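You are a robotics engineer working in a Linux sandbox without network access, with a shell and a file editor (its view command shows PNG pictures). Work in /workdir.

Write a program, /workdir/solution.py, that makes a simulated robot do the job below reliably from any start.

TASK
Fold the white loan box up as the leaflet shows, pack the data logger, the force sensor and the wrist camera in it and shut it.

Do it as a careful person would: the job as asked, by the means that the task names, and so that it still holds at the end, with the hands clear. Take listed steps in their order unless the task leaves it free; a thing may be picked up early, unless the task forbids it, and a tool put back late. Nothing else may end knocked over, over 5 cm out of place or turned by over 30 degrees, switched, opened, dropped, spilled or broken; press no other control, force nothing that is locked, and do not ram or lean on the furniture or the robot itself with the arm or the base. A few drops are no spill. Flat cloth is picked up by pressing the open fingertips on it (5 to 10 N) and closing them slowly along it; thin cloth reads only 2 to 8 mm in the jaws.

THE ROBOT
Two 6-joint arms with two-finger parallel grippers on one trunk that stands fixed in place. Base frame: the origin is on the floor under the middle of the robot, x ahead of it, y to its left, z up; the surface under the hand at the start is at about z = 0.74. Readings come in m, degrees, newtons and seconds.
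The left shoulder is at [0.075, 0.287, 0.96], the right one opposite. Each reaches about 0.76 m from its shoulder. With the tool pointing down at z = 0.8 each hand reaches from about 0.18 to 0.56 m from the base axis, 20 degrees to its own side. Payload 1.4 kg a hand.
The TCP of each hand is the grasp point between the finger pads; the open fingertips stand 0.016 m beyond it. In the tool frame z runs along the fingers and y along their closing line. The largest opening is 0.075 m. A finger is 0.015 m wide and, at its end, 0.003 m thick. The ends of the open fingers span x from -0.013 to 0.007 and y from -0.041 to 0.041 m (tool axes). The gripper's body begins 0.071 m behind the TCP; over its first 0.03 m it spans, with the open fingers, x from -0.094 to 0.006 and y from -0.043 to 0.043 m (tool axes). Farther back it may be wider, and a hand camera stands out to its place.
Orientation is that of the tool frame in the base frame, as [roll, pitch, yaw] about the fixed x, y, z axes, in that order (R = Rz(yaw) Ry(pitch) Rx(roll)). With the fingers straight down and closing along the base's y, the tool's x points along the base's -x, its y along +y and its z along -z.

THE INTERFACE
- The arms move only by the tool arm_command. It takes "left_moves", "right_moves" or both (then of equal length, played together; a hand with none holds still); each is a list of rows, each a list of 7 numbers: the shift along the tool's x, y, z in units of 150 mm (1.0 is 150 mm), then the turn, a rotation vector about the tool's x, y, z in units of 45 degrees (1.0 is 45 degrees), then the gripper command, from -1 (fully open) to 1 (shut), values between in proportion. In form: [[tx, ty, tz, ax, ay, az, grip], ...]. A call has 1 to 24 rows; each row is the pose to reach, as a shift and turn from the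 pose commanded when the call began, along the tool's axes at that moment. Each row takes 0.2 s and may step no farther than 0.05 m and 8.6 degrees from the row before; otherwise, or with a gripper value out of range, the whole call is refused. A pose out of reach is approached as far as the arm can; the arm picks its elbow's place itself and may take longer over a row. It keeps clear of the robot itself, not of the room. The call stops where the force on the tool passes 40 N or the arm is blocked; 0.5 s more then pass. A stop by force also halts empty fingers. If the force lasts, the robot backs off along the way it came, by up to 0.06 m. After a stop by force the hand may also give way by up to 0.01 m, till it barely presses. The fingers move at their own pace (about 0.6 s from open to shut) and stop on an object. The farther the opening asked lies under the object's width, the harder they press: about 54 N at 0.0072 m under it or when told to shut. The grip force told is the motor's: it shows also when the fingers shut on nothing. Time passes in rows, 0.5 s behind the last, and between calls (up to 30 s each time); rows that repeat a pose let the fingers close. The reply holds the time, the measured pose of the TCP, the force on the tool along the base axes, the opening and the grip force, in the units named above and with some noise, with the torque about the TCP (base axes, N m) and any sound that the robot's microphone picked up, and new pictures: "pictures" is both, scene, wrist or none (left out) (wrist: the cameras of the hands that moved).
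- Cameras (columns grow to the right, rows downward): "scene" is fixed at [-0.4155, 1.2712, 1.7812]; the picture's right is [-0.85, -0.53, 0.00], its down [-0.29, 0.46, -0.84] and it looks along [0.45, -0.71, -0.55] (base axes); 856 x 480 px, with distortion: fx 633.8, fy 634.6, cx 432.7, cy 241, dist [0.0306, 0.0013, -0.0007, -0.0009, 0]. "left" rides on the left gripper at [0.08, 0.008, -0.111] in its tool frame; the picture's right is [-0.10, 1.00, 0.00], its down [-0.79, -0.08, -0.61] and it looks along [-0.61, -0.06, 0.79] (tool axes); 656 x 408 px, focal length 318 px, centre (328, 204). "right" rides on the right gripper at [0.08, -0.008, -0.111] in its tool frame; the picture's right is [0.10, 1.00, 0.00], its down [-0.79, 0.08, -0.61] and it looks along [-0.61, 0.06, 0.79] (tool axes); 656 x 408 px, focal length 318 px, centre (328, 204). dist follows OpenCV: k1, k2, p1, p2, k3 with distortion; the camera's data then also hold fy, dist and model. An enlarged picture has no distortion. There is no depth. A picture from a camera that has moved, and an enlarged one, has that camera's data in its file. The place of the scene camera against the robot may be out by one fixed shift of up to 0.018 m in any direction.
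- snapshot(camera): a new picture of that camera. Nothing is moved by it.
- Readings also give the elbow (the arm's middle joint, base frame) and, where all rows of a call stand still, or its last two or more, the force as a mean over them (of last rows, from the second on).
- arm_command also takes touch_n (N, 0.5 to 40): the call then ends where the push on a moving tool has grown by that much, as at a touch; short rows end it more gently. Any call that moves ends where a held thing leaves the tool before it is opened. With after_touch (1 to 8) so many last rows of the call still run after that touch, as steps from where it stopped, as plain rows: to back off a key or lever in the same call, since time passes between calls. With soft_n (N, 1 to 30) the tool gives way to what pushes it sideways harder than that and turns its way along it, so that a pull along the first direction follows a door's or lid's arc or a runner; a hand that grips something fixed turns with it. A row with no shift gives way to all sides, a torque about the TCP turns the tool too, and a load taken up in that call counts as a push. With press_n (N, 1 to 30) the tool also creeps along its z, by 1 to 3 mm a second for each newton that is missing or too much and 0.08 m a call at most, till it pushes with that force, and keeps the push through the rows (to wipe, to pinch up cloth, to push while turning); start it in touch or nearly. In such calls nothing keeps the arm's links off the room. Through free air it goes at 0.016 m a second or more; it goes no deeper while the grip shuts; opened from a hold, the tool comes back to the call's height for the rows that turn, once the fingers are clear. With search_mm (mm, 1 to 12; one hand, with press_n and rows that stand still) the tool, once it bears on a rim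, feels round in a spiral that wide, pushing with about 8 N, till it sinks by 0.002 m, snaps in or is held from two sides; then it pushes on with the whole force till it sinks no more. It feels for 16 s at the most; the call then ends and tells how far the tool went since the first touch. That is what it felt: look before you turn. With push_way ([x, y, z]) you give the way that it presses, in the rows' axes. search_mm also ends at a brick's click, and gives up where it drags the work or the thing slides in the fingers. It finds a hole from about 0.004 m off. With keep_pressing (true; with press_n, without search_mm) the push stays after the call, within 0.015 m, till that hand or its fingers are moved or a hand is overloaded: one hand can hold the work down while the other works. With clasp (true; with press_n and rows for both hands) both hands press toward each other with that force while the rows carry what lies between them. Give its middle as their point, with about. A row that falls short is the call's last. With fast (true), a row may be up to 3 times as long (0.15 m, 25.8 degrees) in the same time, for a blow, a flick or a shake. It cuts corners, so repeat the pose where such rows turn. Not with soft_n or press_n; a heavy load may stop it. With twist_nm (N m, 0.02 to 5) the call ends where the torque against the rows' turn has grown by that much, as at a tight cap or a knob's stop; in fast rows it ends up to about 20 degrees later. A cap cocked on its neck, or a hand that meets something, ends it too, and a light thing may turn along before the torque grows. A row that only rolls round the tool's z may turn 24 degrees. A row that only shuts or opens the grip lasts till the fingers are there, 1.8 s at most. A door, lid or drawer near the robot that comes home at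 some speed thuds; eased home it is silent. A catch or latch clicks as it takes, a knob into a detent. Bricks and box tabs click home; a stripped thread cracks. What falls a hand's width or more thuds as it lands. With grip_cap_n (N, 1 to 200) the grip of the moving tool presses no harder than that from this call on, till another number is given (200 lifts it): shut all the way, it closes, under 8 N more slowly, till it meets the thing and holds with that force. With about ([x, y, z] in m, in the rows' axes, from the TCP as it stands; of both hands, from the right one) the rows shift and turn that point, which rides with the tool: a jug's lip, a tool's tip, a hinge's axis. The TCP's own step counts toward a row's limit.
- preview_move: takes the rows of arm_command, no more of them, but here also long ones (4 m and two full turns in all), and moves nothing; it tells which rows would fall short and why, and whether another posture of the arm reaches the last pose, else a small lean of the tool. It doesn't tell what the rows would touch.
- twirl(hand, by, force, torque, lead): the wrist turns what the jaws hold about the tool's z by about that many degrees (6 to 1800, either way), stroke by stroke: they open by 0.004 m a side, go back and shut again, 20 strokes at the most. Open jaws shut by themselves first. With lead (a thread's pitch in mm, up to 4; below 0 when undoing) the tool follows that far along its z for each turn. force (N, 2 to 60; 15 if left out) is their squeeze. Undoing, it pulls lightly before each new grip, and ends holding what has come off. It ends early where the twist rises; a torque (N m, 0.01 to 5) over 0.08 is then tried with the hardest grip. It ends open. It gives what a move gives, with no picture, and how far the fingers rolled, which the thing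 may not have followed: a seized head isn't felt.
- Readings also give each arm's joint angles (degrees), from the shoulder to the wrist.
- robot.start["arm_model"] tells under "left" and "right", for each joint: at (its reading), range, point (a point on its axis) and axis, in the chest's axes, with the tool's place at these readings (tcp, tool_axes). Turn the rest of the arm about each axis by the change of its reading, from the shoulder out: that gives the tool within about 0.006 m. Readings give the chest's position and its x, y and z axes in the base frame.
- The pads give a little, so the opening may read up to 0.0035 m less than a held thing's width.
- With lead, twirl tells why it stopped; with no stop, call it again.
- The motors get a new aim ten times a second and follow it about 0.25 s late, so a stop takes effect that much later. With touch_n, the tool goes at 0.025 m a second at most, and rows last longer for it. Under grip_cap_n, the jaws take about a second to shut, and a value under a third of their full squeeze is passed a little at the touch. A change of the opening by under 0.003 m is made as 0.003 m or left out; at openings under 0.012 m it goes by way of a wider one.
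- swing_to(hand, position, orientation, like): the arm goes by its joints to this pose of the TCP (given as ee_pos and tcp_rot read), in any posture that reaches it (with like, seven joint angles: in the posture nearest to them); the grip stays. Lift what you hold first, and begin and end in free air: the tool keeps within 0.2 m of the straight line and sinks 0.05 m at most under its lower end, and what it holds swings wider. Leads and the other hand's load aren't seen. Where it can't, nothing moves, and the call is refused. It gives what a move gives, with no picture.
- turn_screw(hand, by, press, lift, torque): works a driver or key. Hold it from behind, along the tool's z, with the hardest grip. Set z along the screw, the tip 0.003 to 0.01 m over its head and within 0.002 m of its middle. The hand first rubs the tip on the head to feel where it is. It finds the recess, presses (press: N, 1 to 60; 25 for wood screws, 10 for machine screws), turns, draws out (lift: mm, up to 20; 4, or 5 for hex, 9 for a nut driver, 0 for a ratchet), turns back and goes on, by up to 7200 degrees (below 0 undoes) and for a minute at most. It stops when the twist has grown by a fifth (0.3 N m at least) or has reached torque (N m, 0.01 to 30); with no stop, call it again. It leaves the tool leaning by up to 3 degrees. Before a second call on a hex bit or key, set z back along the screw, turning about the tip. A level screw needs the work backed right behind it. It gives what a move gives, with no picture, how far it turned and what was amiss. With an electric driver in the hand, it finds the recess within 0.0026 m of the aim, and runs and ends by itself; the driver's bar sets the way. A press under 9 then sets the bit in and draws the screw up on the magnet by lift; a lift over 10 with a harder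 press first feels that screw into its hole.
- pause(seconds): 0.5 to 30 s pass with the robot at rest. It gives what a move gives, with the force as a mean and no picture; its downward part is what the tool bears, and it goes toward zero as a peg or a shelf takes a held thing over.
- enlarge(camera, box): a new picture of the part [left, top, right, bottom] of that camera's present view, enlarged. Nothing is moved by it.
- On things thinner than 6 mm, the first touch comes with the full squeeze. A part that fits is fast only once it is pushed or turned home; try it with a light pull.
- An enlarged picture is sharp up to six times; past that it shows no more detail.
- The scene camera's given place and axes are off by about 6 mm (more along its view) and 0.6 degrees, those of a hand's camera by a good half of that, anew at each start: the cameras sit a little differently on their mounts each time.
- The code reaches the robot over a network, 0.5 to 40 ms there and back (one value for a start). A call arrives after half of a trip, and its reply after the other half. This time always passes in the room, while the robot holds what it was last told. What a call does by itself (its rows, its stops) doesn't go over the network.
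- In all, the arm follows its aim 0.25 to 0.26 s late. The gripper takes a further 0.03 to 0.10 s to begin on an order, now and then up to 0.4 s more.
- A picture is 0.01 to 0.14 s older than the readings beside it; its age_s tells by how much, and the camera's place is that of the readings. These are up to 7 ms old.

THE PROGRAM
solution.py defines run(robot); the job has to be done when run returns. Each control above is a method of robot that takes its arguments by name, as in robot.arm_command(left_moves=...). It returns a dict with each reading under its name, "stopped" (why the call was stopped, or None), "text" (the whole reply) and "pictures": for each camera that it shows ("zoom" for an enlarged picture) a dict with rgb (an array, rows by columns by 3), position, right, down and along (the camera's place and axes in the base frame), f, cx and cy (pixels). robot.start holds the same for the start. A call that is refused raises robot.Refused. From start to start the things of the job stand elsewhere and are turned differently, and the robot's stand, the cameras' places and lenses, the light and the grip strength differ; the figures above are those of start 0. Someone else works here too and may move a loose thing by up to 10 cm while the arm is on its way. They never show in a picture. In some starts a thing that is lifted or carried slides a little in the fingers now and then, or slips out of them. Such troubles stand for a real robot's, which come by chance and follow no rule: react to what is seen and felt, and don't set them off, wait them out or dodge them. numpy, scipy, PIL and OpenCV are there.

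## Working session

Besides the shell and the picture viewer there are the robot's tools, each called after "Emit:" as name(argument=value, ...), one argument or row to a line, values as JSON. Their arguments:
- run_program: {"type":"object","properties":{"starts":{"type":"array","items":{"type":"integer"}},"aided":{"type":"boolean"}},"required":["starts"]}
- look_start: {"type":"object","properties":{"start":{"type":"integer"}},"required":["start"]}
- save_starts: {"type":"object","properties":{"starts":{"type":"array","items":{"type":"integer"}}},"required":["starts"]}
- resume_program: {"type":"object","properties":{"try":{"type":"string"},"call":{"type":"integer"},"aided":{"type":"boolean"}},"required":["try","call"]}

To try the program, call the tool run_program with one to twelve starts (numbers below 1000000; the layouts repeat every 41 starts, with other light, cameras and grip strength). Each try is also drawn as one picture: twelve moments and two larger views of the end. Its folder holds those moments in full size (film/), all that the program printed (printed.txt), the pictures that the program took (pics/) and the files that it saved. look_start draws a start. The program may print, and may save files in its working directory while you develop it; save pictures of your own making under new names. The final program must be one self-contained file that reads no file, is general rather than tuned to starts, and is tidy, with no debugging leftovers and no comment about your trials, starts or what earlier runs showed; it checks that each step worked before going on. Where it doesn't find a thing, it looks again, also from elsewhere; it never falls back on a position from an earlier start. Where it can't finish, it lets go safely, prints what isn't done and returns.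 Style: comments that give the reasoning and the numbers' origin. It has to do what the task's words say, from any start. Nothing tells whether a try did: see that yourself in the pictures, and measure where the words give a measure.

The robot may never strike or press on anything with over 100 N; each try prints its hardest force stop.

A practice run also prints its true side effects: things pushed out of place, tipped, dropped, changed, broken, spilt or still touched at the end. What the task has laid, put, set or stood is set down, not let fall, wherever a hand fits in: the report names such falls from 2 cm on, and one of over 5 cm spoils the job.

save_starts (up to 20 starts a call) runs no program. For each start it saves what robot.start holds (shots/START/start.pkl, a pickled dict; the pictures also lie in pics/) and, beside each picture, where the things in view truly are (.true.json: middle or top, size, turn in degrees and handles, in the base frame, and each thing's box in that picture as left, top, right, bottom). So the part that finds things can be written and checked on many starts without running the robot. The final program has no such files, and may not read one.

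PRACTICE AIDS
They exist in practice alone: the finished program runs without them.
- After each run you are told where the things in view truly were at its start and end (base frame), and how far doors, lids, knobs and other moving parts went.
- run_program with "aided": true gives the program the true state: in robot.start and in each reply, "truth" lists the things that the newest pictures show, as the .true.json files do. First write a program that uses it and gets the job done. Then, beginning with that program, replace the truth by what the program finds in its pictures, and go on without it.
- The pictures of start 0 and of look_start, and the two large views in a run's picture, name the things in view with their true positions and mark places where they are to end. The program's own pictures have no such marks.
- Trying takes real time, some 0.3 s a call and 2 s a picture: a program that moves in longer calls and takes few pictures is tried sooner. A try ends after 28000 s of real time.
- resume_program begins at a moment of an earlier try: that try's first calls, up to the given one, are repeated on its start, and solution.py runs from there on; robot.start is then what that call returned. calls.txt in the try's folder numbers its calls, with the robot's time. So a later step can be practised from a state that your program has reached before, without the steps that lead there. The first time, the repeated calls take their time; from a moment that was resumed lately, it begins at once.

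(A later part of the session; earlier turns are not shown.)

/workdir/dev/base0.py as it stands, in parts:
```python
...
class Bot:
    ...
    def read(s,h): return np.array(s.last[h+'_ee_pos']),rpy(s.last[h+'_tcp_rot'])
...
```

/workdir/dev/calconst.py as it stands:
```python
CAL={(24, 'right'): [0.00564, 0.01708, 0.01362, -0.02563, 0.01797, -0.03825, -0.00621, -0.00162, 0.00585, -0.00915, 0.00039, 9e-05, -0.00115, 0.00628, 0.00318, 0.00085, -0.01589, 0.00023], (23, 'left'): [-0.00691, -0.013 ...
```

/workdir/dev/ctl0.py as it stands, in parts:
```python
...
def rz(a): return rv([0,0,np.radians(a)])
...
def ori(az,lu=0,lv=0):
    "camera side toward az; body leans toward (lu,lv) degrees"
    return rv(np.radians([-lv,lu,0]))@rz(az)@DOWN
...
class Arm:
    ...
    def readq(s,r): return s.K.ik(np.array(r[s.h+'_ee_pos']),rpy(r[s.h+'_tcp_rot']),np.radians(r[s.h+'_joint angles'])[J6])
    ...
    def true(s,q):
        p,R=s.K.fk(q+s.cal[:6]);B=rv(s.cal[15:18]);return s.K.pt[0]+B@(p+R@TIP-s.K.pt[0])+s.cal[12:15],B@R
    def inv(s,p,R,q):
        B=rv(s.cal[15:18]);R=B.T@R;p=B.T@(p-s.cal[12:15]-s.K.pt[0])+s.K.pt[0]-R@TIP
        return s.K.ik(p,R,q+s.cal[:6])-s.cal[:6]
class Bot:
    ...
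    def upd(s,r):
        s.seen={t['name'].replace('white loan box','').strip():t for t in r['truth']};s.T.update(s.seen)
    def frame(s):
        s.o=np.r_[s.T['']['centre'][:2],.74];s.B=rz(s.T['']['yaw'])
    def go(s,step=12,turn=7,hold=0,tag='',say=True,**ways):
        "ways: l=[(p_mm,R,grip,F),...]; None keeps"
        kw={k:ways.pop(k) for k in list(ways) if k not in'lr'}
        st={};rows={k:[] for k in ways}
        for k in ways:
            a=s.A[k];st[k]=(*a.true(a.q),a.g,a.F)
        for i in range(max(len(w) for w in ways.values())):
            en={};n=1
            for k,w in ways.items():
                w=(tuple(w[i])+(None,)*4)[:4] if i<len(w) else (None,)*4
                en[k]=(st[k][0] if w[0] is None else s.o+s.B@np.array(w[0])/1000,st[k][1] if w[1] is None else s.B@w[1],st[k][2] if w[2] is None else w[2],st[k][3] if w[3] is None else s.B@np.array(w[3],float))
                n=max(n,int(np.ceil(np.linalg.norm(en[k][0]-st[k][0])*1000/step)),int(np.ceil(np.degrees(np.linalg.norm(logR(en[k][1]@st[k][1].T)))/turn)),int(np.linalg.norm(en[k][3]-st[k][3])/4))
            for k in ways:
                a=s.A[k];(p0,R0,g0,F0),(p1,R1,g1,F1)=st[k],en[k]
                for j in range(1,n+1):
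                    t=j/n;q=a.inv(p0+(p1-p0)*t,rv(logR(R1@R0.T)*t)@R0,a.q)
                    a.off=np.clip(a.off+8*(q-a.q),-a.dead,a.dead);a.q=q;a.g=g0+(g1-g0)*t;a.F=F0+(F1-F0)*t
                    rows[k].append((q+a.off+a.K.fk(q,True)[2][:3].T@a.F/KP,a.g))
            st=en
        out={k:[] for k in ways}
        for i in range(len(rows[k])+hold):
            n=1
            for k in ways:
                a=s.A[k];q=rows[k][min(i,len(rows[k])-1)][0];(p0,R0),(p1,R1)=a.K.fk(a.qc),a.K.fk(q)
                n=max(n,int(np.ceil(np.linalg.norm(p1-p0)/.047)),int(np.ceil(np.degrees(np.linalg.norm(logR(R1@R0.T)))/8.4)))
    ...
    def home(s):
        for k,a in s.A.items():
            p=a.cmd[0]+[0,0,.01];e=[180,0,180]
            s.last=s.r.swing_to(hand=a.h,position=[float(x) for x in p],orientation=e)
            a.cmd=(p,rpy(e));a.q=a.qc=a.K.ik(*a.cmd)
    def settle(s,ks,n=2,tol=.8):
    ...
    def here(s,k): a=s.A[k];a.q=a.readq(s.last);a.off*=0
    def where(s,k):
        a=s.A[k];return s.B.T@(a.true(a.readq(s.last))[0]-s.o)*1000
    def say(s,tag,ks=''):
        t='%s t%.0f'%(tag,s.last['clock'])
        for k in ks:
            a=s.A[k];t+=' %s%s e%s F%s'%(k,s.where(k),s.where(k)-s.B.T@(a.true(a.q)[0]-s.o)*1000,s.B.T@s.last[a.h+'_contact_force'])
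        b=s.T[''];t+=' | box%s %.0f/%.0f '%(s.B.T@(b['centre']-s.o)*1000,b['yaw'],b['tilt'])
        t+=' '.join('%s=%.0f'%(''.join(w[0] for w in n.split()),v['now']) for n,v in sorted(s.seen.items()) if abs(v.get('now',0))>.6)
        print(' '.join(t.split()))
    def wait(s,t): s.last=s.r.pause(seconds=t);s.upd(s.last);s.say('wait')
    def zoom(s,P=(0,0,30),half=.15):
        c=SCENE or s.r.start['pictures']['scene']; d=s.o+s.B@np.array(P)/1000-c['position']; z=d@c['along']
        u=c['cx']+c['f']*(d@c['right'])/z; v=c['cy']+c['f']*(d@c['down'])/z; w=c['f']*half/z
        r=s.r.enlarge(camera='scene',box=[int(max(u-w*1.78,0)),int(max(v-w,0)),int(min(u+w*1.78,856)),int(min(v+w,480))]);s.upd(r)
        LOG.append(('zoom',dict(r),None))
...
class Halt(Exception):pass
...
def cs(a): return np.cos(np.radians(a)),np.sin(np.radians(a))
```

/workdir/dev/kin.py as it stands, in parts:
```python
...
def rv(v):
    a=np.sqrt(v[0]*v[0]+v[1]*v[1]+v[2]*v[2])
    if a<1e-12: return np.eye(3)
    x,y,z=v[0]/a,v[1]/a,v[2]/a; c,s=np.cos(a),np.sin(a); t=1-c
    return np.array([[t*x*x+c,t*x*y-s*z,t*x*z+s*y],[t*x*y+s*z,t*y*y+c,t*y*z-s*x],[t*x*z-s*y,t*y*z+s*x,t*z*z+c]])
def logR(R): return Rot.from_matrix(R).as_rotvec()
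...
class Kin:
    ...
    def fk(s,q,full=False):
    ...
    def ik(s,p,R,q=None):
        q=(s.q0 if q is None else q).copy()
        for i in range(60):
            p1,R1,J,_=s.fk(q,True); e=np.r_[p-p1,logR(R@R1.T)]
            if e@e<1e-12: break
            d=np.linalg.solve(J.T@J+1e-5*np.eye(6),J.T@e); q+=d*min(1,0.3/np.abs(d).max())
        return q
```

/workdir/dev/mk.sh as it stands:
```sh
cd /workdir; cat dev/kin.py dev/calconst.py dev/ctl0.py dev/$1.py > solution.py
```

Emit:
run_program(
  starts=[23],
  aided=true,
)

```text
start 23: the program ran to its end; ended at 136 s after 57 calls; force stops 0; side effects: loan box is still touched; picture: runs/019_start23/film.png
truly, at the start (base frame, m): white loan box middle [0.402, 0.118, 0.741], turned 7.0 degrees; data logger middle [0.292, -0.13, 0.75], turned -66.0 degrees; white loan box inside top [0.402, 0.12, 0.743], turned 7.0 degrees; force sensor middle [0.478, -0.267, 0.75], turned 37.0 degrees; wrist camera middle [0.465, -0.187, 0.75], turned -157.0 degrees; white loan box inner wall middle [0.421, -0.042, 0.741], turned to 0.0 degrees (shut 90.0, open 0.0); white loan box left side middle [0.292, 0.105, 0.741], turned to 0.0 degrees (shut 90.0, open 0.0); white loan box wall top middle [0.418, -0.015, 0.741], turned to -0.0 degrees (shut 90.0, open 0.0); white loan box left front ear middle [0.304, -0.001, 0.741], turned to -0.0 degrees (shut 90.0, open 0.0); white loan box left back ear middle [0.28, 0.21, 0.741], turned to 0.0 degrees (shut 90.0, open 0.0); white loan box front wall middle [0.415, 0.013, 0.741], turned to -0.0 degrees (shut 90.0, open 0.0); white loan box back wall middle [0.39, 0.224, 0.741], turned to -0.0 degrees (shut 90.0, open 0.0); white loan box left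 lid wing middle [0.278, 0.315, 0.741], turned to 0.0 degrees (shut 90.0, open 0.0); white loan box right front ear middle [0.525, 0.024, 0.741], turned to -0.0 degrees (shut 90.0, open 0.0); white loan box lid middle [0.378, 0.324, 0.741], turned to 0.0 degrees (shut 90.0, open 0.0); white loan box right side middle [0.513, 0.131, 0.741], turned to 0.0 degrees (shut 90.0, open 0.0)
truly, at the end (base frame, m): white loan box middle [0.403, 0.121, 0.741], turned 9.0 degrees; data logger middle [0.292, -0.13, 0.75], turned -66.0 degrees; white loan box inside top [0.403, 0.123, 0.743], turned 9.0 degrees; force sensor middle [0.478, -0.267, 0.75], turned 37.0 degrees; wrist camera middle [0.465, -0.187, 0.75], turned -157.0 degrees; white loan box back wall middle [0.387, 0.226, 0.741], turned to 0.0 degrees (shut 90.0, open 0.0); white loan box front wall middle [0.419, 0.016, 0.742], turned to 0.0 degrees (shut 90.0, open 0.0); white loan box wall top middle [0.423, -0.011, 0.742], turned to 1.2 degrees (shut 90.0, open 0.0); white loan box inner wall middle [0.427, -0.038, 0.743], turned to 1.2 degrees (shut 90.0, open 0.0); white loan box left front ear middle [0.309, -0.002, 0.742], turned to 0.0 degrees (shut 90.0, open 0.0); white loan box left back ear middle [0.277, 0.209, 0.742], turned to 0.0 degrees (shut 90.0, open 0.0); white loan box right back ear middle [0.497, 0.243, 0.742], turned to 0.0 degrees (shut 90.0, open 0.0); white loan box left side middle [0.293, 0.105, 0.742], turned to 0.0 degrees (shut 90.0, open 0.0); white loan box right front ear middle [0.529, 0.032, 0.742], turned to 0.0 degrees (shut 90.0, open 0.0); white loan box right side middle [0.513, 0.138, 0.742], turned to 0.0 degrees (shut 90.0, open 0.0); white loan box lid middle [0.372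, 0.326, 0.741], turned to -0.0 degrees (shut 90.0, open 0.0)
truly, parts that move: white loan box inner wall turns from 90 (shut) to 0 (open) degrees: 0 at the start, 0 to 1.2 on the way, 1.2 at the end; white loan box left side turns from 90 (shut) to 0 (open) degrees: 0 at the start, 0 to 0 on the way, 0 at the end; white loan box wall top turns from 90 (shut) to 0 (open) degrees: -0 at the start, -0 to 1.2 on the way, 1.2 at the end; white loan box left front ear turns from 90 (shut) to 0 (open) degrees: -0 at the start, -0 to -0 on the way, 0 at the end; white loan box left back ear turns from 90 (shut) to 0 (open) degrees: 0 at the start, 0 to 0 on the way, 0 at the end; white loan box front wall turns from 90 (shut) to 0 (open) degrees: -0 at the start, -0 to 0.1 on the way, 0 at the end; white loan box back wall turns from 90 (shut) to 0 (open) degrees: -0 at the start, -0 to -0 on the way, 0 at the end; white loan box left lid wing turns from 90 (shut) to 0 (open) degrees: 0 at the start, 0 to 0 on the way, 0 at the end
press t7 l[-2.9 63.2 0.9] e[-2.9 3.2 -1.1] F[ 1.4 1.9 20.2] | box[0. 0. 1.] 7/0
lift t19 r[ -5.4 -114.1 86.9] e[-3.7 11.3 -0.5] F[ 0.4 -0.3 -1.3] | box[0. 0. 1.] 7/0
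rest t20 r[ -9.5 -148.2 84.4] e[-4.2 0.9 -2.5] F[ 3.6 0.6 -0.1] | box[0. 0. 1.] 7/0
lift t32 r[ -4.9 -114.9 88.2] e[-2.1 11.3 1.9] F[ 0.4 -0. -0.6] | box[0. 0. 1.] 7/0
rest t33 r[ -9.9 -147.2 86.9] e[-4.9 2.7 -1.2] F[ 3.4 0.7 -0.3] | box[0. 0. 1.] 7/0
lift t44 r[ -4. -114.5 87.9] e[-2.8 10.8 0.7] F[ 0. -0.5 -0.7] | box[-0.1 -1. 1. ] 7/0
rest t46 r[ -8.4 -149. 86.4] e[-4.4 0.6 -1.6] F[ 3. 0.7 -0.5] | box[-0.1 -1. 1. ] 7/0
under t52 r[ 16.6 -171.9 1.5] e[ 16.6 -55. -16.2] F[ -2.3 -14.1 1.7] | box[1.5 3.8 1. ] 8/0
push50 t54 r[ -4.2 -97.7 34.4] e[-4.2 12. 5.5] F[-1.7 2.4 -0.7] | box[3. 7.7 1. ] 9/0 iw=1 wt=1
back t56 r[ -2.3 -119.3 3.3] e[-2.3 0.3 -3.3] F[ 0.6 -0.4 1.1] | box[3. 7.7 1. ] 9/0 iw=1 wt=1
push75 t59 r[ -2. -84.9 46. ] e[-2. 11.3 7.5] F[-0. 0.5 -1.8] | box[3. 7.7 1. ] 9/0 iw=1 wt=1
back t61 r[ -2.9 -117.5 13. ] e[-2.9 0.4 -1.9] F[-0.3 0. 0.7] | box[3. 7.7 1. ] 9/0 iw=1 wt=1
push95 t64 r[ -1. -73.6 47.7] e[-1. 9.5 6.4] F[-2.6 -1.2 0.8] | box[2. 7.8 1. ] 9/0 iw=1 wt=1
back t65 r[ -2.1 -115.9 18. ] e[-2.1 -0.6 -3. ] F[-0.4 0.6 1.1] | box[1.8 6.8 1. ] 9/0 iw=1 wt=1
wait t69 | box[1.8 6.8 1. ] 9/0 iw=1 wt=1
wait t89 | box[1.7 5.8 1. ] 9/0 iw=1 wt=1
push115 t92 r[ -0.6 -61.1 38.1] e[-0.6 8.9 -1.5] F[-2.7 -0.9 1.1] | box[1.7 5.8 1. ] 9/0 iw=1 wt=1
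back t95 r[ -1.9 -111.7 22.6] e[-1.9 -0. -4. ] F[0.5 0.8 0. ] | box[1.7 5.8 1. ] 9/0 iw=1 wt=1
push140 t98 r[ -3.7 -54.2 20.8] e[ -3.7 1.4 -10.4] F[-2.8 -0.9 0.8] | box[1.7 5.8 1. ] 9/0 iw=1 wt=1
back t101 r[ -4.2 -108.3 26.8] e[-4.2 -2.4 -5.8] F[1.1 0.4 1.2] | box[1.7 5.8 1. ] 9/0 iw=1 wt=1
push165 t104 r[ -4.7 -51.1 3.4] e[ -4.7 -5. -14.3] F[-2.2 -1.4 1.5] | box[1.7 5.8 1. ] 9/0 iw=1 wt=1
back t107 r[ -3.6 -100.2 33.6] e[-3.6 -1.3 -3.5] F[ 2.4 1.1 -0.5] | box[1.6 4.8 1. ] 9/0 iw=1 wt=1
push180 t110 r[ -3.3 -49.7 2. ] e[-3.3 -6.2 -6. ] F[-4. -3.7 5.3] | box[1.6 4.8 1. ] 9/0 iw=1 wt=1
back t112 r[ -5.3 -95.9 36.5] e[-5.3 -1.6 -2.6] F[ 3.5 1.8 -1.2] | box[1.6 4.8 1. ] 9/0 iw=1 wt=1
wait t116 | box[1.6 4.8 1. ] 9/0 iw=1 wt=1
wait t136 | box[1.5 3.8 1. ] 9/0 iw=1 wt=1
```

```bash
cd /workdir && cat runs/018_start23/printed.txt | cut -c1-700; cat > dev/showlog.py <<'EOF'
import sys,pickle
exec(open('dev/kin.py').read());exec(open('dev/calconst.py').read());exec(open('dev/ctl0.py').read())
d=sys.argv[1];L=pickle.load(open(d+'/log.pkl','rb'));st=int(d.split('start')[1].strip('/'))
class R: start=L[0][1]
b=Bot(R,st)
for i,(t,r,c) in enumerate(L[int(sys.argv[2]):int(sys.argv[3])]):
    if 'right_ee_pos' not in r: continue
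    b.last=r;b.upd(r);a=b.A['r'];p,Rr=a.true(a.readq(r));p=p-Rr[:,1]*r['right_opening']/2
    print(i,t,r['clock'],b.B.T@(p-b.o)*1000,b.B.T@r['right_contact_force'],r['right_opening'],[b.T[k]['now'] for k in ('inner wall','wall top','front wall')],b.B.T@(b.T['']['centre']-b.o)*1000)
EOF
python3 dev/showlog.py runs/019_start23 3 26; echo; python3 dev/showlog.py runs/018_start23 3 36
```

```text
press t7 l[-4.1 33.6 0.5] e[-4.1 3.6 -1.5] F[-1. 3.2 22.1] | box[0. 0. 1.] 7/0
open62 [-187.2 2.1 F-0.8,2 a0.0] [-186.5 2.0 F-1.8,2 a0.0] [-179.8 2.3 F-2.2,1 a0.0] [-177.9 2.6 F-7.6,3 a0.0] [-179.6 0.7 F-4.0,7 a0.0]
     [-178.7 9.8 F-3.2,-2 a3.5] [-170.6 19.2 F0.1,-2 a2.9]
rest t20 | box[0. 0. 1.] 7/0 iw=1 wt=1
open35 [-186.0 0.7 F-2.2,5 a2.9] [-184.9 1.4 F-3.5,4 a2.9] [-178.6 2.1 F-2.9,0 a3.1] [-175.8 2.2 F-6.8,-0 a4.4] [-177.7 0.6 F-2.4,4 a4.4]
     [-176.3 9.1 F-4.3,-2 a7.8] [-174.5 20.9 F-2.8,-3 a17.3] [-171.5 30.9 F-2.5,-3 a25.3] [-165.5 43.7 F-1.5,-3 a35.3] [-155.1 59.8 F-2.9,-1 a46.5]
rest t36 | box[0. 0. 1.] 7/0 fw=9
0 press 7.4 [   2.5 -189.3   98.5] [-3.7 -2.4 -0.3] 0.0 [-0.0, -0.0, -0.0] [0. 0. 1.]
1  9.6 [  -4.5 -193.2    7.4] [-0.4 -0.1  0.4] 0.075 [-0.0, -0.0, -0.0] [0. 0. 1.]
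2  10.5 [   3.8 -187.6   10.7] [-2.4 -0.4  1.3] 0.075 [-0.0, -0.0, -0.0] [0. 0. 1.]
3  11.8 [  -0.4 -187.8    0.6] [ 1.2 -2.2  4.6] 0.0747 [-0.0, -0.0, -0.0] [0. 0. 1.]
4  12.6 [  -0.1 -187.4    0.9] [-0.6 -3.5  4.2] 0.075 [-0.0, -0.0, -0.0] [0. 0. 1.]
5  13.3 [  -0.4 -186.2    1.2] [ 0.1 -5.2  4. ] 0.075 [-0.0, -0.0, -0.0] [0. 0. 1.]
6  14.0 [  -0.7 -177.5    2.6] [ 0.6 -5.4  2.5] 0.075 [-0.0, -0.0, -0.0] [0. 0. 1.]
7  14.8 [  -1.1 -179.1    1.2] [-1.  -2.   4.1] 0.0747 [-0.0, -0.0, -0.0] [0. 0. 1.]
8 lift 19.1 [  -4.5 -143.9   64.1] [ 0.4 -0.3 -1.3] 0.075 [-0.0, -0.0, 0.0] [0. 0. 1.]
9 rest 20.5 [  -9.4 -178.4   62.1] [ 3.6  0.6 -0.1] 0.075 [-0.0, -0.0, 0.0] [0. 0. 1.]
10  22.2 [  -2.9 -191.2    7. ] [-0.   0.5  1.2] 0.075 [-0.0, -0.0, 0.0] [0. 0. 1.]
11  23.2 [   6.  -188.5   12.1] [-1.   0.  -1.1] 0.075 [-0.0, -0.0, 0.0] [0. 0. 1.]
12  24.5 [  -1.3 -186.9    0.3] [ 0.8 -2.1  3.9] 0.0747 [-0.0, -0.0, 0.0] [0. 0. 1.]
13  25.2 [  -1.3 -186.1    0.9] [ 0.9 -2.8  4.6] 0.075 [-0.0, -0.0, 0.0] [0. 0. 1.]
14  26.0 [  -1.3 -184.9    1.1] [-0.3 -5.6  4.9] 0.075 [-0.0, -0.0, 0.0] [0. 0. 1.]
15  26.7 [  -1.7 -177.8    2.2] [-2.4 -7.   0. ] 0.075 [0.0, -0.0, -0.0] [0. 0. 1.]
16  27.5 [  -2.1 -180.1    0.4] [-1.  -2.3  3.3] 0.0747 [0.0, -0.0, -0.0] [0. 0. 1.]
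17 lift 31.8 [  -3.7 -144.9   65.7] [ 0.4 -0.  -0.6] 0.075 [-0.0, -0.0, 0.0] [0. 0. 1.]
18 rest 33.2 [  -9.6 -177.5   64.9] [ 3.4  0.7 -0.3] 0.075 [-0.0, -0.0, 0.0] [0. 0. 1.]
19  34.9 [  -4.1 -186.7    9.5] [0.7 0.2 0.2] 0.075 [-0.0, -0.0, 0.0] [0. 0. 1.]
20  35.9 [  -3.2 -191.1    6.5] [-3.  -0.   0.4] 0.075 [-0.0, -0.0, 0.0] [0. 0. 1.]
21  37.2 [   0.1 -187.8    0. ] [ 0.3 -0.4  4.4] 0.0747 [-0.0, -0.0, 0.0] [-0.1 -1.   1. ]
22  37.9 [   0.4 -186.5    0.7] [ 0.3 -2.4  4.4] 0.0747 [-0.0, -0.0, 0.0] [-0.1 -1.   1. ]

0 press 7.4 [   2.7 -188.    98.4] [-2.9 -1.8 -0.8] 0.0 [-0.0, -0.0, 0.0] [0. 0. 1.]
1  10.3 [  -4.  -191.6    5.7] [-1.3 -0.1  2.2] 0.075 [-0.0, -0.0, 0.0] [0. 0. 1.]
2  11.3 [   3.3 -188.9   12.9] [ 0.1  0.1 -1.3] 0.075 [-0.0, -0.0, 0.0] [0. 0. 1.]
3  12.7 [   3.4 -186.9    1.9] [-2.9 -0.8  2.5] 0.075 [-0.0, -0.0, -0.0] [0. 0. 1.]
4  13.4 [   3.3 -186.2    1.9] [ 0.7 -1.8  2.3] 0.075 [-0.0, -0.0, -0.0] [0. 0. 1.]
5  14.1 [   0.  -179.5    2.1] [-0.3 -2.2  1.2] 0.075 [0.0, 0.0, 0.0] [0. 0. 1.]
6  15.1 [  -2.1 -177.7    2.4] [-1.2 -7.6  3.2] 0.075 [0.0, 0.0, 0.0] [0. 0. 1.]
7  15.8 [  -2.4 -179.5    0.8] [-1.5 -4.   6.7] 0.0747 [0.0, 0.0, 0.0] [0. 0. 1.]
8  17.0 [  -4.  -178.5    9.7] [ 3.2 -3.2 -1.7] 0.075 [0.6, 0.9, 2.0] [0. 0. 1.]
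9  18.6 [ -11.2 -170.5   19.2] [ 2.5  0.1 -2.3] 0.075 [1.3, 1.2, 0.4] [0. 0. 1.]
10  20.1 [ -13.9 -205.2   19. ] [ 1.7 -0.3 -1.4] 0.075 [1.3, 1.2, 0.4] [0. 0. 1.]
11  22.2 [  -5.7 -190.1    7.6] [-0.1 -0.4  0.8] 0.075 [1.3, 1.2, 0.4] [0. 0. 1.]
12  23.2 [   4.5 -187.5   12.9] [ 0.4 -0.2 -1.1] 0.075 [1.3, 1.2, 0.4] [0. 0. 1.]
13  24.5 [  -0.5 -185.9    0.5] [ 0.9 -2.2  4.7] 0.075 [1.3, 1.2, 0.4] [0. 0. 1.]
14  25.3 [  -1.  -184.7    1.1] [-0.5 -3.5  3.8] 0.075 [1.3, 1.2, 0.4] [0. 0. 1.]
15  26.0 [  -2.2 -178.2    1.5] [ 0.9 -2.9  0.5] 0.075 [1.3, 1.2, 0.6] [0. 0. 1.]
16  26.8 [  -2.5 -175.4    1.6] [-0.5 -6.8 -0.3] 0.075 [1.3, 1.2, 1.9] [0. 0. 1.]
17  27.5 [  -2.6 -177.4    0.3] [-1.1 -2.4  4.1] 0.075 [1.3, 1.2, 1.9] [0. 0. 1.]
18  28.7 [  -1.9 -175.9    8.6] [-0.3 -4.3 -2. ] 0.075 [1.5, 2.0, 4.3] [0. 0. 1.]
19  30.0 [  -1.9 -174.1   20.4] [ 1.7 -2.8 -2.6] 0.075 [4.0, 4.8, 8.5] [0. 0. 1.]
20  31.4 [  -2.  -171.3   30.6] [ 0.5 -2.5 -2.6] 0.075 [6.0, 7.0, 12.3] [0. 0. 1.]
21  32.7 [  -1.8 -165.5   43.9] [ 0.9 -1.5 -2.7] 0.075 [7.6, 8.8, 18.9] [0. 0. 1.]
22  34.1 [  -1.7 -155.2   60. ] [-0.8 -2.9 -1.4] 0.075 [7.8, 9.0, 29.7] [0. 0. 1.]
23  36.1 [  -8.7 -189.3   57.7] [ 2.1  0.9 -1.2] 0.075 [0.3, 0.1, 8.8] [0. 0. 1.]
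```

```bash
cd /workdir && cat > dev/e8.py <<'EOF'
def main(robot):
    b=Bot(robot,23);b.home()
    RL=ori(150,0,30)
    b.go(l=[((0,50,80),RL,1)],r=[((0,-190,100),ori(180),1)],step=30,say=False)
    b.go(l=[((0,50,10),)],say=False)
    b.go(l=[((0,50,2),),(None,None,None,(0,0,-16))],step=4,tag='press')
    def lift(u,v,L,F,lean,f,A):
        ang=lambda:sum(b.T[p]['now'] for p in F)
        RR=ori(180,0,-lean);O=RR[:,1]*37.5
        b.go(r=[(O+(u,v-6,50),RR,-1),(O+(u,v-6,10),)],say=False);b.settle('r',1)
        b.go(r=[(O+(u,v-5,-2),)],step=4,say=False)
        def st(): w=b.where('r')-O;return ' [%.0f %.0f F%.0f,%.0f a%.0f]'%(w[1],w[2],(b.B.T@b.last['right_contact_force'])[1],b.last['right_contact_force'][2],ang())
        t=st();b.here('r')
        b.go(r=[(None,None,None,(0,f+1,-4)),(None,None,None,(0,f+1,-1))],say=False);t+=st();b.here('r')
        b.go(r=[(None,None,None,(0,f+1,1))],say=False);t+=st();b.here('r')
        w=b.where('r');w[1]=O[1]+v
        for AA in A:
            b.go(r=[(w+[0,L*(1-cs(a)[0]),L*cs(a)[1]],None,None,(0,f+cs(a)[1],1-f*cs(a)[1])) for a in AA],step=5,say=False);t+=st()
            if ang()<2:break
        b.go(r=[(b.where('r')+(0,-25,25),None,None,(0,0,0))],step=6,say=False);print(t);b.say('rest');b.frame()
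        return ang()
    FA=['inner wall','wall top','front wall']
    for u,n in((106,'right'),(-106,'left')):
        for i in range(2):
            if lift(u,-136.8,58,[n+' front ear'],8,2.5,((3,6,10),(15,20),(27,35),(42,50)))>8:break
    for lean in (8,35,8,35):
        if lift(0,-182.6,100,FA,lean,3.5,((2,4,6),(9,12),(16,20),(25,30),(35,42)))>6:break
    else: return
    RR=ori(180,0,-40)
    b.go(r=[((0,-215,40),RR,1),((0,-205,5),)],say=False)
    P=lambda a,r=38:(0,-81.5-r*cs(a)[0]-5*cs(a)[1],3+r*cs(a)[1]-5*cs(a)[0])
    b.go(r=[((0,-175,5),),((0,-140,22),),(P(30),)],step=6,tag='under');b.zoom((0,-80,30),.12)
    a0=30
    for a in (50,75,95,115,140,165):
        b.go(r=[(P(x),None,None,(0,3*cs(x)[1],3*cs(x)[0])) for x in np.linspace(a0,a,6)],step=8,hold=1,tag='push%d'%a)
        if a in(95,165):b.zoom((0,-80,30),.12)
        a0=max(a*.5-12,12)
        b.go(r=[(P(x),None,None,(0,0,0)) for x in np.linspace(a,a0,6)],step=8,say=False);b.say('   back')
        if a in(95,165):b.wait(20);b.zoom((0,-80,30),.12)
EOF
sh dev/mk.sh e8
```

```text
(no output)
```

Emit:
run_program(
  starts=[23],
  aided=true,
)

```text
start 23: the program ran to its end; ended at 12 s after 6 calls; force stops 0; side effects: loan box is still touched; loan box inner is still touched; picture: runs/020_start23/film.png
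truly, at the start (base frame, m): white loan box middle [0.402, 0.118, 0.741], turned 7.0 degrees; data logger middle [0.292, -0.13, 0.75], turned -66.0 degrees; white loan box inside top [0.402, 0.12, 0.743], turned 7.0 degrees; force sensor middle [0.478, -0.267, 0.75], turned 37.0 degrees; wrist camera middle [0.465, -0.187, 0.75], turned -157.0 degrees; white loan box inner wall middle [0.421, -0.042, 0.741], turned to 0.0 degrees (shut 90.0, open 0.0); white loan box left side middle [0.292, 0.105, 0.741], turned to 0.0 degrees (shut 90.0, open 0.0); white loan box wall top middle [0.418, -0.015, 0.741], turned to -0.0 degrees (shut 90.0, open 0.0); white loan box left front ear middle [0.304, -0.001, 0.741], turned to -0.0 degrees (shut 90.0, open 0.0); white loan box left back ear middle [0.28, 0.21, 0.741], turned to 0.0 degrees (shut 90.0, open 0.0); white loan box front wall middle [0.415, 0.013, 0.741], turned to -0.0 degrees (shut 90.0, open 0.0); white loan box back wall middle [0.39, 0.224, 0.741], turned to -0.0 degrees (shut 90.0, open 0.0); white loan box left lid wing middle [0.278, 0.315, 0.741], turned to 0.0 degrees (shut 90.0, open 0.0); white loan box right front ear middle [0.525, 0.024, 0.741], turned to -0.0 degrees (shut 90.0, open 0.0); white loan box lid middle [0.378, 0.324, 0.741], turned to 0.0 degrees (shut 90.0, open 0.0); white loan box right side middle [0.513, 0.131, 0.741], turned to 0.0 degrees (shut 90.0, open 0.0)
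truly, at the end (base frame, m): white loan box middle [0.402, 0.118, 0.741], turned 7.0 degrees; data logger middle [0.292, -0.13, 0.75], turned -66.0 degrees; white loan box inside top [0.402, 0.12, 0.743], turned 7.0 degrees; force sensor middle [0.478, -0.267, 0.75], turned 37.0 degrees; wrist camera middle [0.465, -0.187, 0.75], turned -157.0 degrees; white loan box wall top middle [0.418, -0.015, 0.742], turned to -0.0 degrees (shut 90.0, open 0.0); white loan box inner wall middle [0.421, -0.042, 0.741], turned to -0.0 degrees (shut 90.0, open 0.0); white loan box back wall middle [0.39, 0.224, 0.742], turned to 0.0 degrees (shut 90.0, open 0.0); white loan box front wall middle [0.415, 0.012, 0.742], turned to 0.0 degrees (shut 90.0, open 0.0); white loan box right front ear middle [0.525, 0.024, 0.742], turned to 0.0 degrees (shut 90.0, open 0.0); white loan box left back ear middle [0.28, 0.21, 0.742], turned to 0.0 degrees (shut 90.0, open 0.0); white loan box right back ear middle [0.5, 0.236, 0.742], turned to 0.0 degrees (shut 90.0, open 0.0); white loan box left side middle [0.292, 0.105, 0.742], turned to 0.0 degrees (shut 90.0, open 0.0); white loan box right side middle [0.513, 0.131, 0.742], turned to 0.0 degrees (shut 90.0, open 0.0); white loan box lid middle [0.378, 0.324, 0.742], turned to -0.0 degrees (shut 90.0, open 0.0); white loan box left front ear middle [0.304, -0.002, 0.742], turned to 0.0 degrees (shut 90.0, open 0.0)
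truly, parts that move: white loan box inner wall turns from 90 (shut) to 0 (open) degrees: 0 at the start, 0 to 0 on the way, -0 at the end; white loan box left side turns from 90 (shut) to 0 (open) degrees: 0 at the start, 0 to 0 on the way, 0 at the end; white loan box wall top turns from 90 (shut) to 0 (open) degrees: -0 at the start, -0 to -0 on the way, -0 at the end; white loan box left front ear turns from 90 (shut) to 0 (open) degrees: -0 at the start, -0 to -0 on the way, 0 at the end; white loan box left back ear turns from 90 (shut) to 0 (open) degrees: 0 at the start, 0 to 0 on the way, 0 at the end; white loan box front wall turns from 90 (shut) to 0 (open) degrees: -0 at the start, -0 to -0 on the way, 0 at the end; white loan box back wall turns from 90 (shut) to 0 (open) degrees: -0 at the start, -0 to -0 on the way, 0 at the end; white loan box left lid wing turns from 90 (shut) to 0 (open) degrees: 0 at the start, 0 to 0 on the way, 0 at the end
press t7 l[-3.6 53. 0.6] e[-3.6 3. -1.4] F[ 0.2 3. 21.5] | box[0. 0. 1.] 7/0
  !!  ['stops so far: 1', 'stopped in row 16 (right hand): the arm was blocked (hand on something outside); the commanded pose is now the measured one']
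t12 r[ 46.7 -135. 9.6] e[-24.3 -13.4 -2. ] F[-13.2 -5.9 6.5] | box[0. 0. 1.] 7/0
halted
```

View /workdir/runs/020_start23/film.png

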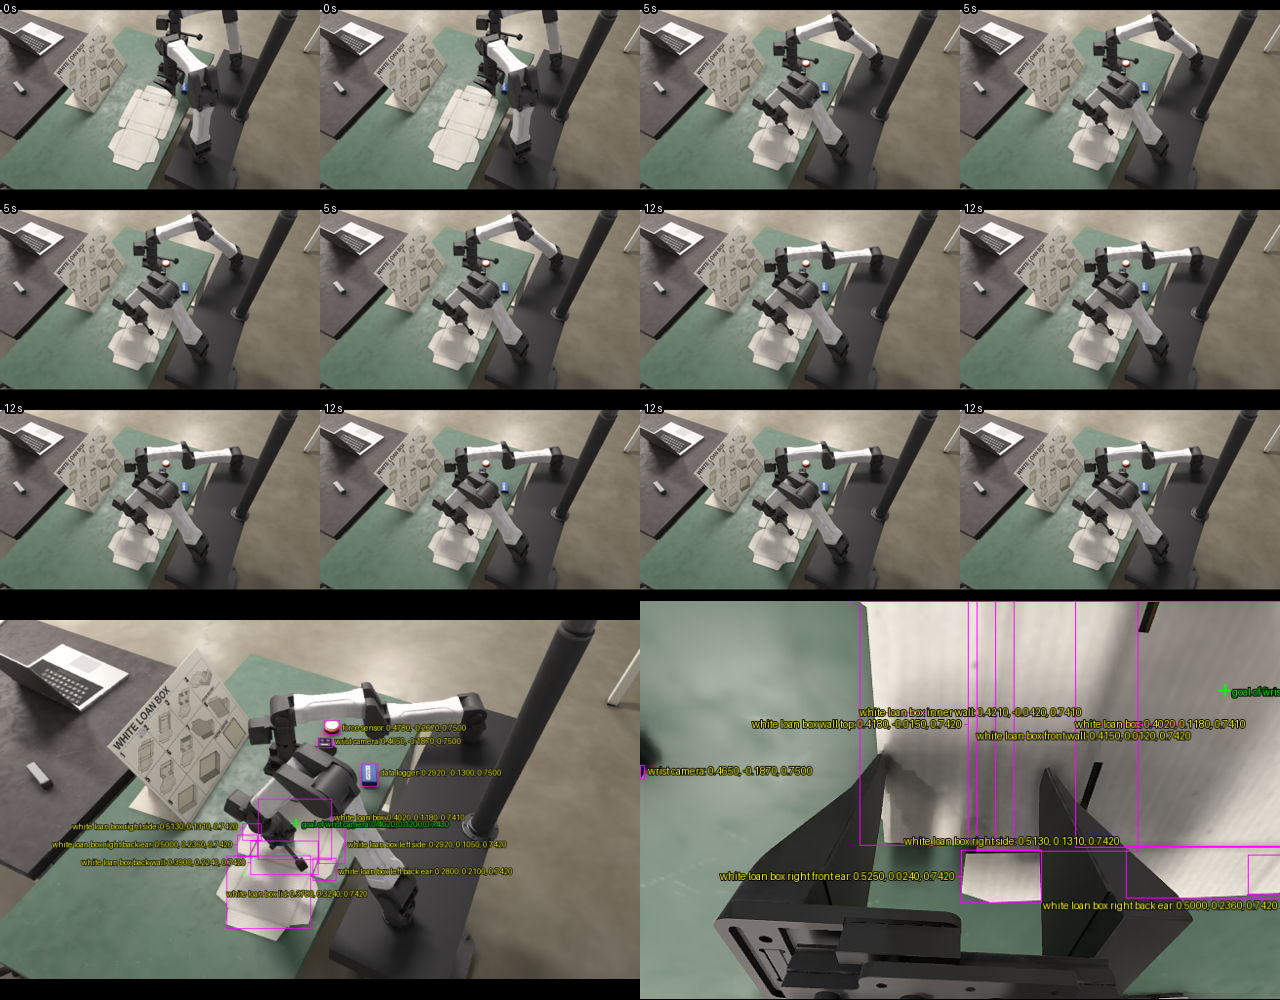

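```bash
cd /workdir && python3 - <<'EOF'
s=open('dev/ctl0.py').read()
s=s.replace("                    a.off=np.clip(","                    if np.linalg.norm(a.true(q)[0]-(p0+(p1-p0)*t))>.002 or np.any(q<a.K.lim[:,0]) or np.any(q>a.K.lim[:,1]): print('IK fail',tag,k,s.B.T@(p0+(p1-p0)*t-s.o)*1000,np.degrees(q));raise Halt()\n                    a.off=np.clip(")
open('dev/ctl0.py','w').write(s)
s=open('dev/e8.py').read()
s=s.replace("((106,'right'),(-106,'left'))","((-106,'left'),)")
open('dev/e8.py','w').write(s)
EOF
sh dev/mk.sh e8
```

```text
(no output)
```

Emit:
run_program(
  starts=[23],
  aided=true,
)

```text
start 23: the program ran to its end; ended at 68 s after 49 calls; force stops 0; side effects: loan box is still touched; picture: runs/021_start23/film.png
truly, at the start (base frame, m): white loan box middle [0.402, 0.118, 0.741], turned 7.0 degrees; data logger middle [0.292, -0.13, 0.75], turned -66.0 degrees; white loan box inside top [0.402, 0.12, 0.743], turned 7.0 degrees; force sensor middle [0.478, -0.267, 0.75], turned 37.0 degrees; wrist camera middle [0.465, -0.187, 0.75], turned -157.0 degrees; white loan box inner wall middle [0.421, -0.042, 0.741], turned to 0.0 degrees (shut 90.0, open 0.0); white loan box left side middle [0.292, 0.105, 0.741], turned to 0.0 degrees (shut 90.0, open 0.0); white loan box wall top middle [0.418, -0.015, 0.741], turned to -0.0 degrees (shut 90.0, open 0.0); white loan box left front ear middle [0.304, -0.001, 0.741], turned to -0.0 degrees (shut 90.0, open 0.0); white loan box left back ear middle [0.28, 0.21, 0.741], turned to 0.0 degrees (shut 90.0, open 0.0); white loan box front wall middle [0.415, 0.013, 0.741], turned to -0.0 degrees (shut 90.0, open 0.0); white loan box back wall middle [0.39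, 0.224, 0.741], turned to -0.0 degrees (shut 90.0, open 0.0); white loan box left lid wing middle [0.278, 0.315, 0.741], turned to 0.0 degrees (shut 90.0, open 0.0); white loan box right front ear middle [0.525, 0.024, 0.741], turned to -0.0 degrees (shut 90.0, open 0.0); white loan box lid middle [0.378, 0.324, 0.741], turned to 0.0 degrees (shut 90.0, open 0.0); white loan box right side middle [0.513, 0.131, 0.741], turned to 0.0 degrees (shut 90.0, open 0.0)
truly, at the end (base frame, m): white loan box middle [0.402, 0.117, 0.741], turned 7.0 degrees; data logger middle [0.292, -0.13, 0.75], turned -66.0 degrees; white loan box inside top [0.402, 0.119, 0.743], turned 7.0 degrees; force sensor middle [0.478, -0.267, 0.75], turned 37.0 degrees; wrist camera middle [0.465, -0.187, 0.75], turned -157.0 degrees; white loan box back wall middle [0.39, 0.222, 0.742], turned to 0.0 degrees (shut 90.0, open 0.0); white loan box inner wall middle [0.421, -0.044, 0.742], turned to 0.1 degrees (shut 90.0, open 0.0); white loan box wall top middle [0.418, -0.016, 0.742], turned to -0.1 degrees (shut 90.0, open 0.0); white loan box front wall middle [0.414, 0.011, 0.742], turned to 0.0 degrees (shut 90.0, open 0.0); white loan box left back ear middle [0.28, 0.209, 0.742], turned to 0.1 degrees (shut 90.0, open 0.0); white loan box right back ear middle [0.5, 0.235, 0.742], turned to 0.1 degrees (shut 90.0, open 0.0); white loan box left side middle [0.292, 0.104, 0.741], turned to 0.0 degrees (shut 90.0, open 0.0); white loan box right side middle [0.512, 0.13, 0.741], turned to 0.0 degrees (shut 90.0, open 0.0); white loan box lid middle [0.378, 0.323, 0.742], turned to -0.0 degrees (shut 90.0, open 0.0); white loan box left front ear middle [0.304, -0.002, 0.746], turned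 to 8.4 degrees (shut 90.0, open 0.0); white loan box right front ear middle [0.525, 0.023, 0.742], turned to -0.0 degrees (shut 90.0, open 0.0)
truly, parts that move: white loan box inner wall turns from 90 (shut) to 0 (open) degrees: 0 at the start, 0 to 5.5 on the way, 0.1 at the end; white loan box left side turns from 90 (shut) to 0 (open) degrees: 0 at the start, 0 to 0 on the way, 0 at the end; white loan box wall top turns from 90 (shut) to 0 (open) degrees: -0 at the start, -0.1 to 6.4 on the way, -0.1 at the end; white loan box left front ear turns from 90 (shut) to 0 (open) degrees: -0 at the start, -0 to 16.9 on the way, 8.4 at the end; white loan box left back ear turns from 90 (shut) to 0 (open) degrees: 0 at the start, 0 to 0.1 on the way, 0.1 at the end; white loan box front wall turns from 90 (shut) to 0 (open) degrees: -0 at the start, -0 to 10.7 on the way, 0 at the end; white loan box back wall turns from 90 (shut) to 0 (open) degrees: -0 at the start, -0 to -0 on the way, 0 at the end; white loan box left lid wing turns from 90 (shut) to 0 (open) degrees: 0 at the start, 0 to 0 on the way, 0 at the end
press t7 l[-3.7 53.4 0.6] e[-3.7 3.4 -1.4] F[ 0.2 2.9 21.5] | box[0. 0. 1.] 7/0
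 [-143 -1 F-2,6 a0] [-143 -0 F-4,3 a0] [-134 2 F-2,-0 a0] [-133 12 F-2,-1 a9] [-131 20 F-2,-2 a17] [-119 36 F1,-2 a8] [-101 49 F-1,-1 a8]
rest t22 | box[0. 0. 1.] 7/0 lfe=8
 [-186 -1 F-1,5 a0] [-185 -0 F-4,2 a0] [-180 1 F-3,1 a0] [-180 11 F-2,-2 a5] [-178 19 F-3,-2 a12] [-175 30 F-3,-2 a21] [-150 52 F0,-1 a0]
rest t36 | box[0. 0. 1.] 7/0 lfe=8
 [-187 1 F-2,5 a0] [-186 2 F-3,2 a0] [-181 4 F-2,-0 a0] [-171 21 F0,-2 a0]
rest t45 | box[-0.1 -1. 1. ] 7/0 lfe=8
 [-186 -1 F-1,5 a0] [-185 0 F-3,3 a0] [-179 2 F-4,0 a0] [-179 11 F-3,-2 a6] [-178 20 F-2,-3 a12] [-175 32 F-4,-2 a23] [-150 54 F-0,-3 a0]
rest t58 | box[0. 0. 1.] 7/0 lfe=8
 [-188 0 F-3,6 a0] [-187 2 F-4,3 a0] [-179 5 F-3,0 a0] [-170 22 F1,-1 a0]
rest t68 | box[0. 0. 1.] 7/0 lfe=8
```

```bash
cd /workdir
python3 - <<'EOF'
import pickle
exec(open('dev/kin.py').read())
np.set_printoptions(precision=4,suppress=True)
for st in (23,4):
  s=pickle.load(open('shots/%d/start.pkl'%st,'rb'))
  for h in('left','right'):
    K=Kin(s['arm_model'][h]);q=np.radians([0,0,90,0,90,0])
    p,R,J,P=K.fk(q,True);print(h,p,'\n',R,'\n',np.c_[P,J[3:].T],np.degrees(K.lim).T)
  break
EOF
```

```text
left [0.5654 0.3    1.2399] 
 [[-0.0001 -0.      1.    ]
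 [-0.0001  1.      0.    ]
 [-1.     -0.0001 -0.0001]] 
 [[ 0.06    0.3     0.9191  0.      0.     -1.    ]
 [ 0.08    0.2999  0.96   -0.0001  1.      0.    ]
 [ 0.0801  0.3     1.224  -0.0001  1.     -0.    ]
 [ 0.3251  0.3     1.284  -0.0001  1.     -0.    ]
 [ 0.3991  0.3     1.3234  0.0002  0.      1.    ]
 [ 0.4344  0.3     1.2839 -1.     -0.      0.0001]] [[-148.  -88.    2.  -88.    2. -118.]
 [ 173.  118.  175.   88.  178.  118.]]
right [ 0.5653 -0.3     1.24  ] 
 [[-0.     -0.0001  1.    ]
 [-0.0001  1.      0.0001]
 [-1.     -0.0001 -0.    ]] 
 [[ 0.06   -0.3     0.9191  0.      0.      1.    ]
 [ 0.08   -0.3     0.96   -0.      1.      0.    ]
 [ 0.08   -0.3     1.224  -0.      1.      0.    ]
 [ 0.325  -0.3     1.284  -0.      1.      0.    ]
 [ 0.3991 -0.3     1.3234 -0.     -0.     -1.    ]
 [ 0.4343 -0.3     1.284   1.      0.0001 -0.    ]] [[-148.  -88.    2.  -88.    2. -118.]
 [ 173.  118.  175.   88.  178.  118.]]
```

```bash
cd /workdir && python3 - <<'EOF'
s=open('dev/kin.py').read()
if 'def seed' not in s:
  s+='''    def seed(s,p,R):
        m=-np.sign(s.pt[0][1]);M=np.diag([1,m,1.]);p=M@p;R=M@R@M
        W=p-.1662*R[:,2]-.044*R[:,0]-[.06,-.3,.96];q1=np.arctan2(W[1],W[0]);Q=rv([0,0,-q1])@R
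        q5=np.arccos(Q[1,2]);ph=np.arctan2(-Q[2,2],Q[0,2])
        r=np.hypot(W[0],W[1])-.02-.074*np.cos(ph);z=W[2]+.074*np.sin(ph);d=np.hypot(r,z);a,b=.264,np.hypot(.245,.06)
        q2=np.arctan2(r,z)-np.arccos(np.clip((a*a+d*d-b*b)/(2*a*d),-1,1))
        ps=np.arctan2(-(z-a*np.cos(q2)),r-a*np.sin(q2))+np.arctan2(.06,.245)
        x=rv([0,0,q5-np.pi/2])@rv([0,-ph,0])@Q[:,0]
        return np.array([q1,q2,ps-q2+np.pi/2,ph-ps,q5,np.arctan2(x[1],-x[2])])
'''
open('dev/kin.py','w').write(s)
s=open('dev/ctl0.py').read()
if 'joint=' not in s:
  s=s.replace("return s.K.ik(p,R,q+s.cal[:6])-s.cal[:6]","return s.K.ik(p,R,s.K.seed(p,R))-s.cal[:6]")
  s=s.replace("say=True,**ways","say=True,joint=False,**ways")
  s=s.replace("                for j in range(1,n+1):\n                    t=j/n;q=a.inv(p0+(p1-p0)*t,rv(logR(R1@R0.T)*t)@R0,a.q)\n                    if np.linalg.norm(a.true(q)[0]-(p0+(p1-p0)*t))>.002 or",
  "                qa=a.q;qb=a.inv(p1,R1,a.q)\n                for j in range(1,n+1):\n                    t=j/n;q=qa+(qb-qa)*t if joint else a.inv(p0+(p1-p0)*t,rv(logR(R1@R0.T)*t)@R0,a.q)\n                    if (not joint or j==n) and np.linalg.norm(a.true(q)[0]-(p0+(p1-p0)*t))>.002 or")
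open('dev/ctl0.py','w').write(s)
import pickle
exec(open('dev/kin.py').read())
s=pickle.load(open('shots/23/start.pkl','rb'))
for h in('left','right'):
    K=Kin(s['arm_model'][h]);q=np.radians([30,40,100,20,60,-70]);print(np.degrees(K.seed(*K.fk(q))).round(2))
EOF
cat > dev/e9.py <<'EOF'
def main(robot):
    b=Bot(robot,23);b.home()
    RH=ori(180,-18,-35)
    RL=ori(180,0,8);O=-RL[:,1]*37.5
    b.go(l=[(O+(0,330,100),RL,-1)],r=[((0,-50,120),RH,1)],step=30,say=False)
    b.go(l=[(O+(0,330,10),)],r=[((0,112,15),)],step=20,say=False);b.settle('lr',1)
    b.go(r=[((0,112,2),),(None,None,None,(0,0,-14))],step=4,tag='press')
    f=3.;L=193
    b.go(l=[(O+(0,329,-2),)],step=4,say=False);b.here('l')
    def st(): w=b.where('l')-O;return ' [%.0f %.0f F%.0f,%.0f a%.0f]'%(w[1],w[2],(b.B.T@b.last['left_contact_force'])[1],b.last['left_contact_force'][2],b.T['lid']['now'])
    b.go(l=[(None,None,None,(0,-f-1,-4)),(None,None,None,(0,-f-1,-1))],say=False);t=st();b.here('l')
    b.go(l=[(None,None,None,(0,-f-1,1))],say=False);t+=st();b.here('l')
    w=b.where('l');w[1]=O[1]+324
    for AA in ((2,4,8),(14,20,26),(32,38,44),(50,56)):
        b.go(l=[(w+[0,-L*(1-cs(a)[0]),L*cs(a)[1]],None,None,(0,-f-.5,1-f*cs(a)[1])) for a in AA],step=12,say=False);t+=st()
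    b.go(l=[(b.where('l')+(0,60,0),None,None,(0,0,0))],step=10,say=False);print(t);b.say('rest');b.wait(10)
    a=b.T['lid']['now']
    if a<10:return
    b.frame();b.zoom((0,80,30),.2)
    b.go(r=[((0,100,30),None,None,(0,0,0)),((0,-230,200),ori(180,0,-45))],l=[((0,215,150),ori(180,0,15),1)],step=25,say=False)
    b.go(l=[((0,130+80*cs(x)[0],3+80*cs(x)[1]),) for x in np.linspace(a+10,0,5)]+[(None,None,None,(0,0,-14))],step=8,tag='seesaw');b.zoom((0,0,60),.2)
    T=b.T[''];b.B=rz(T['yaw'])@rv([-np.radians(T['tilt']),0,0]);b.o=np.array(T['centre'])
    for s,az in((-1,0),(1,180)):
        R0=ori(az,0,-90)
        P=lambda a,v:((s*(86.5+27*cs(a)[0]),v,27*cs(a)[1]),rv([0,-s*np.radians(a),0])@R0)
        b.go(r=[((s*113,-240,30),R0,-1)],joint=True,say=False)
        b.go(r=[P(0,-160)],say=False);b.go(r=[P(0,-108)],say=False);b.settle('r',1)
        b.go(r=[(None,None,1)],tag='grip',pictures='wrist')
        b.go(r=[P(a,-108) for a in range(10,111,10)],hold=1,tag='roll');b.zoom((0,-50,30),.15)
        b.go(r=[P(a,-108) for a in (100,90,80)]+[(None,None,-.3)],say=False);b.go(r=[P(80,-200)],tag='free')
    b.wait(20);b.zoom((0,0,30),.15)
EOF
sh dev/mk.sh e9; grep -c "joint else" solution.py
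```

```text
[ 30.    40.02 100.01  19.97  60.   -69.98]
[ 30.01  40.02  99.98  20.    60.   -70.  ]
1
```

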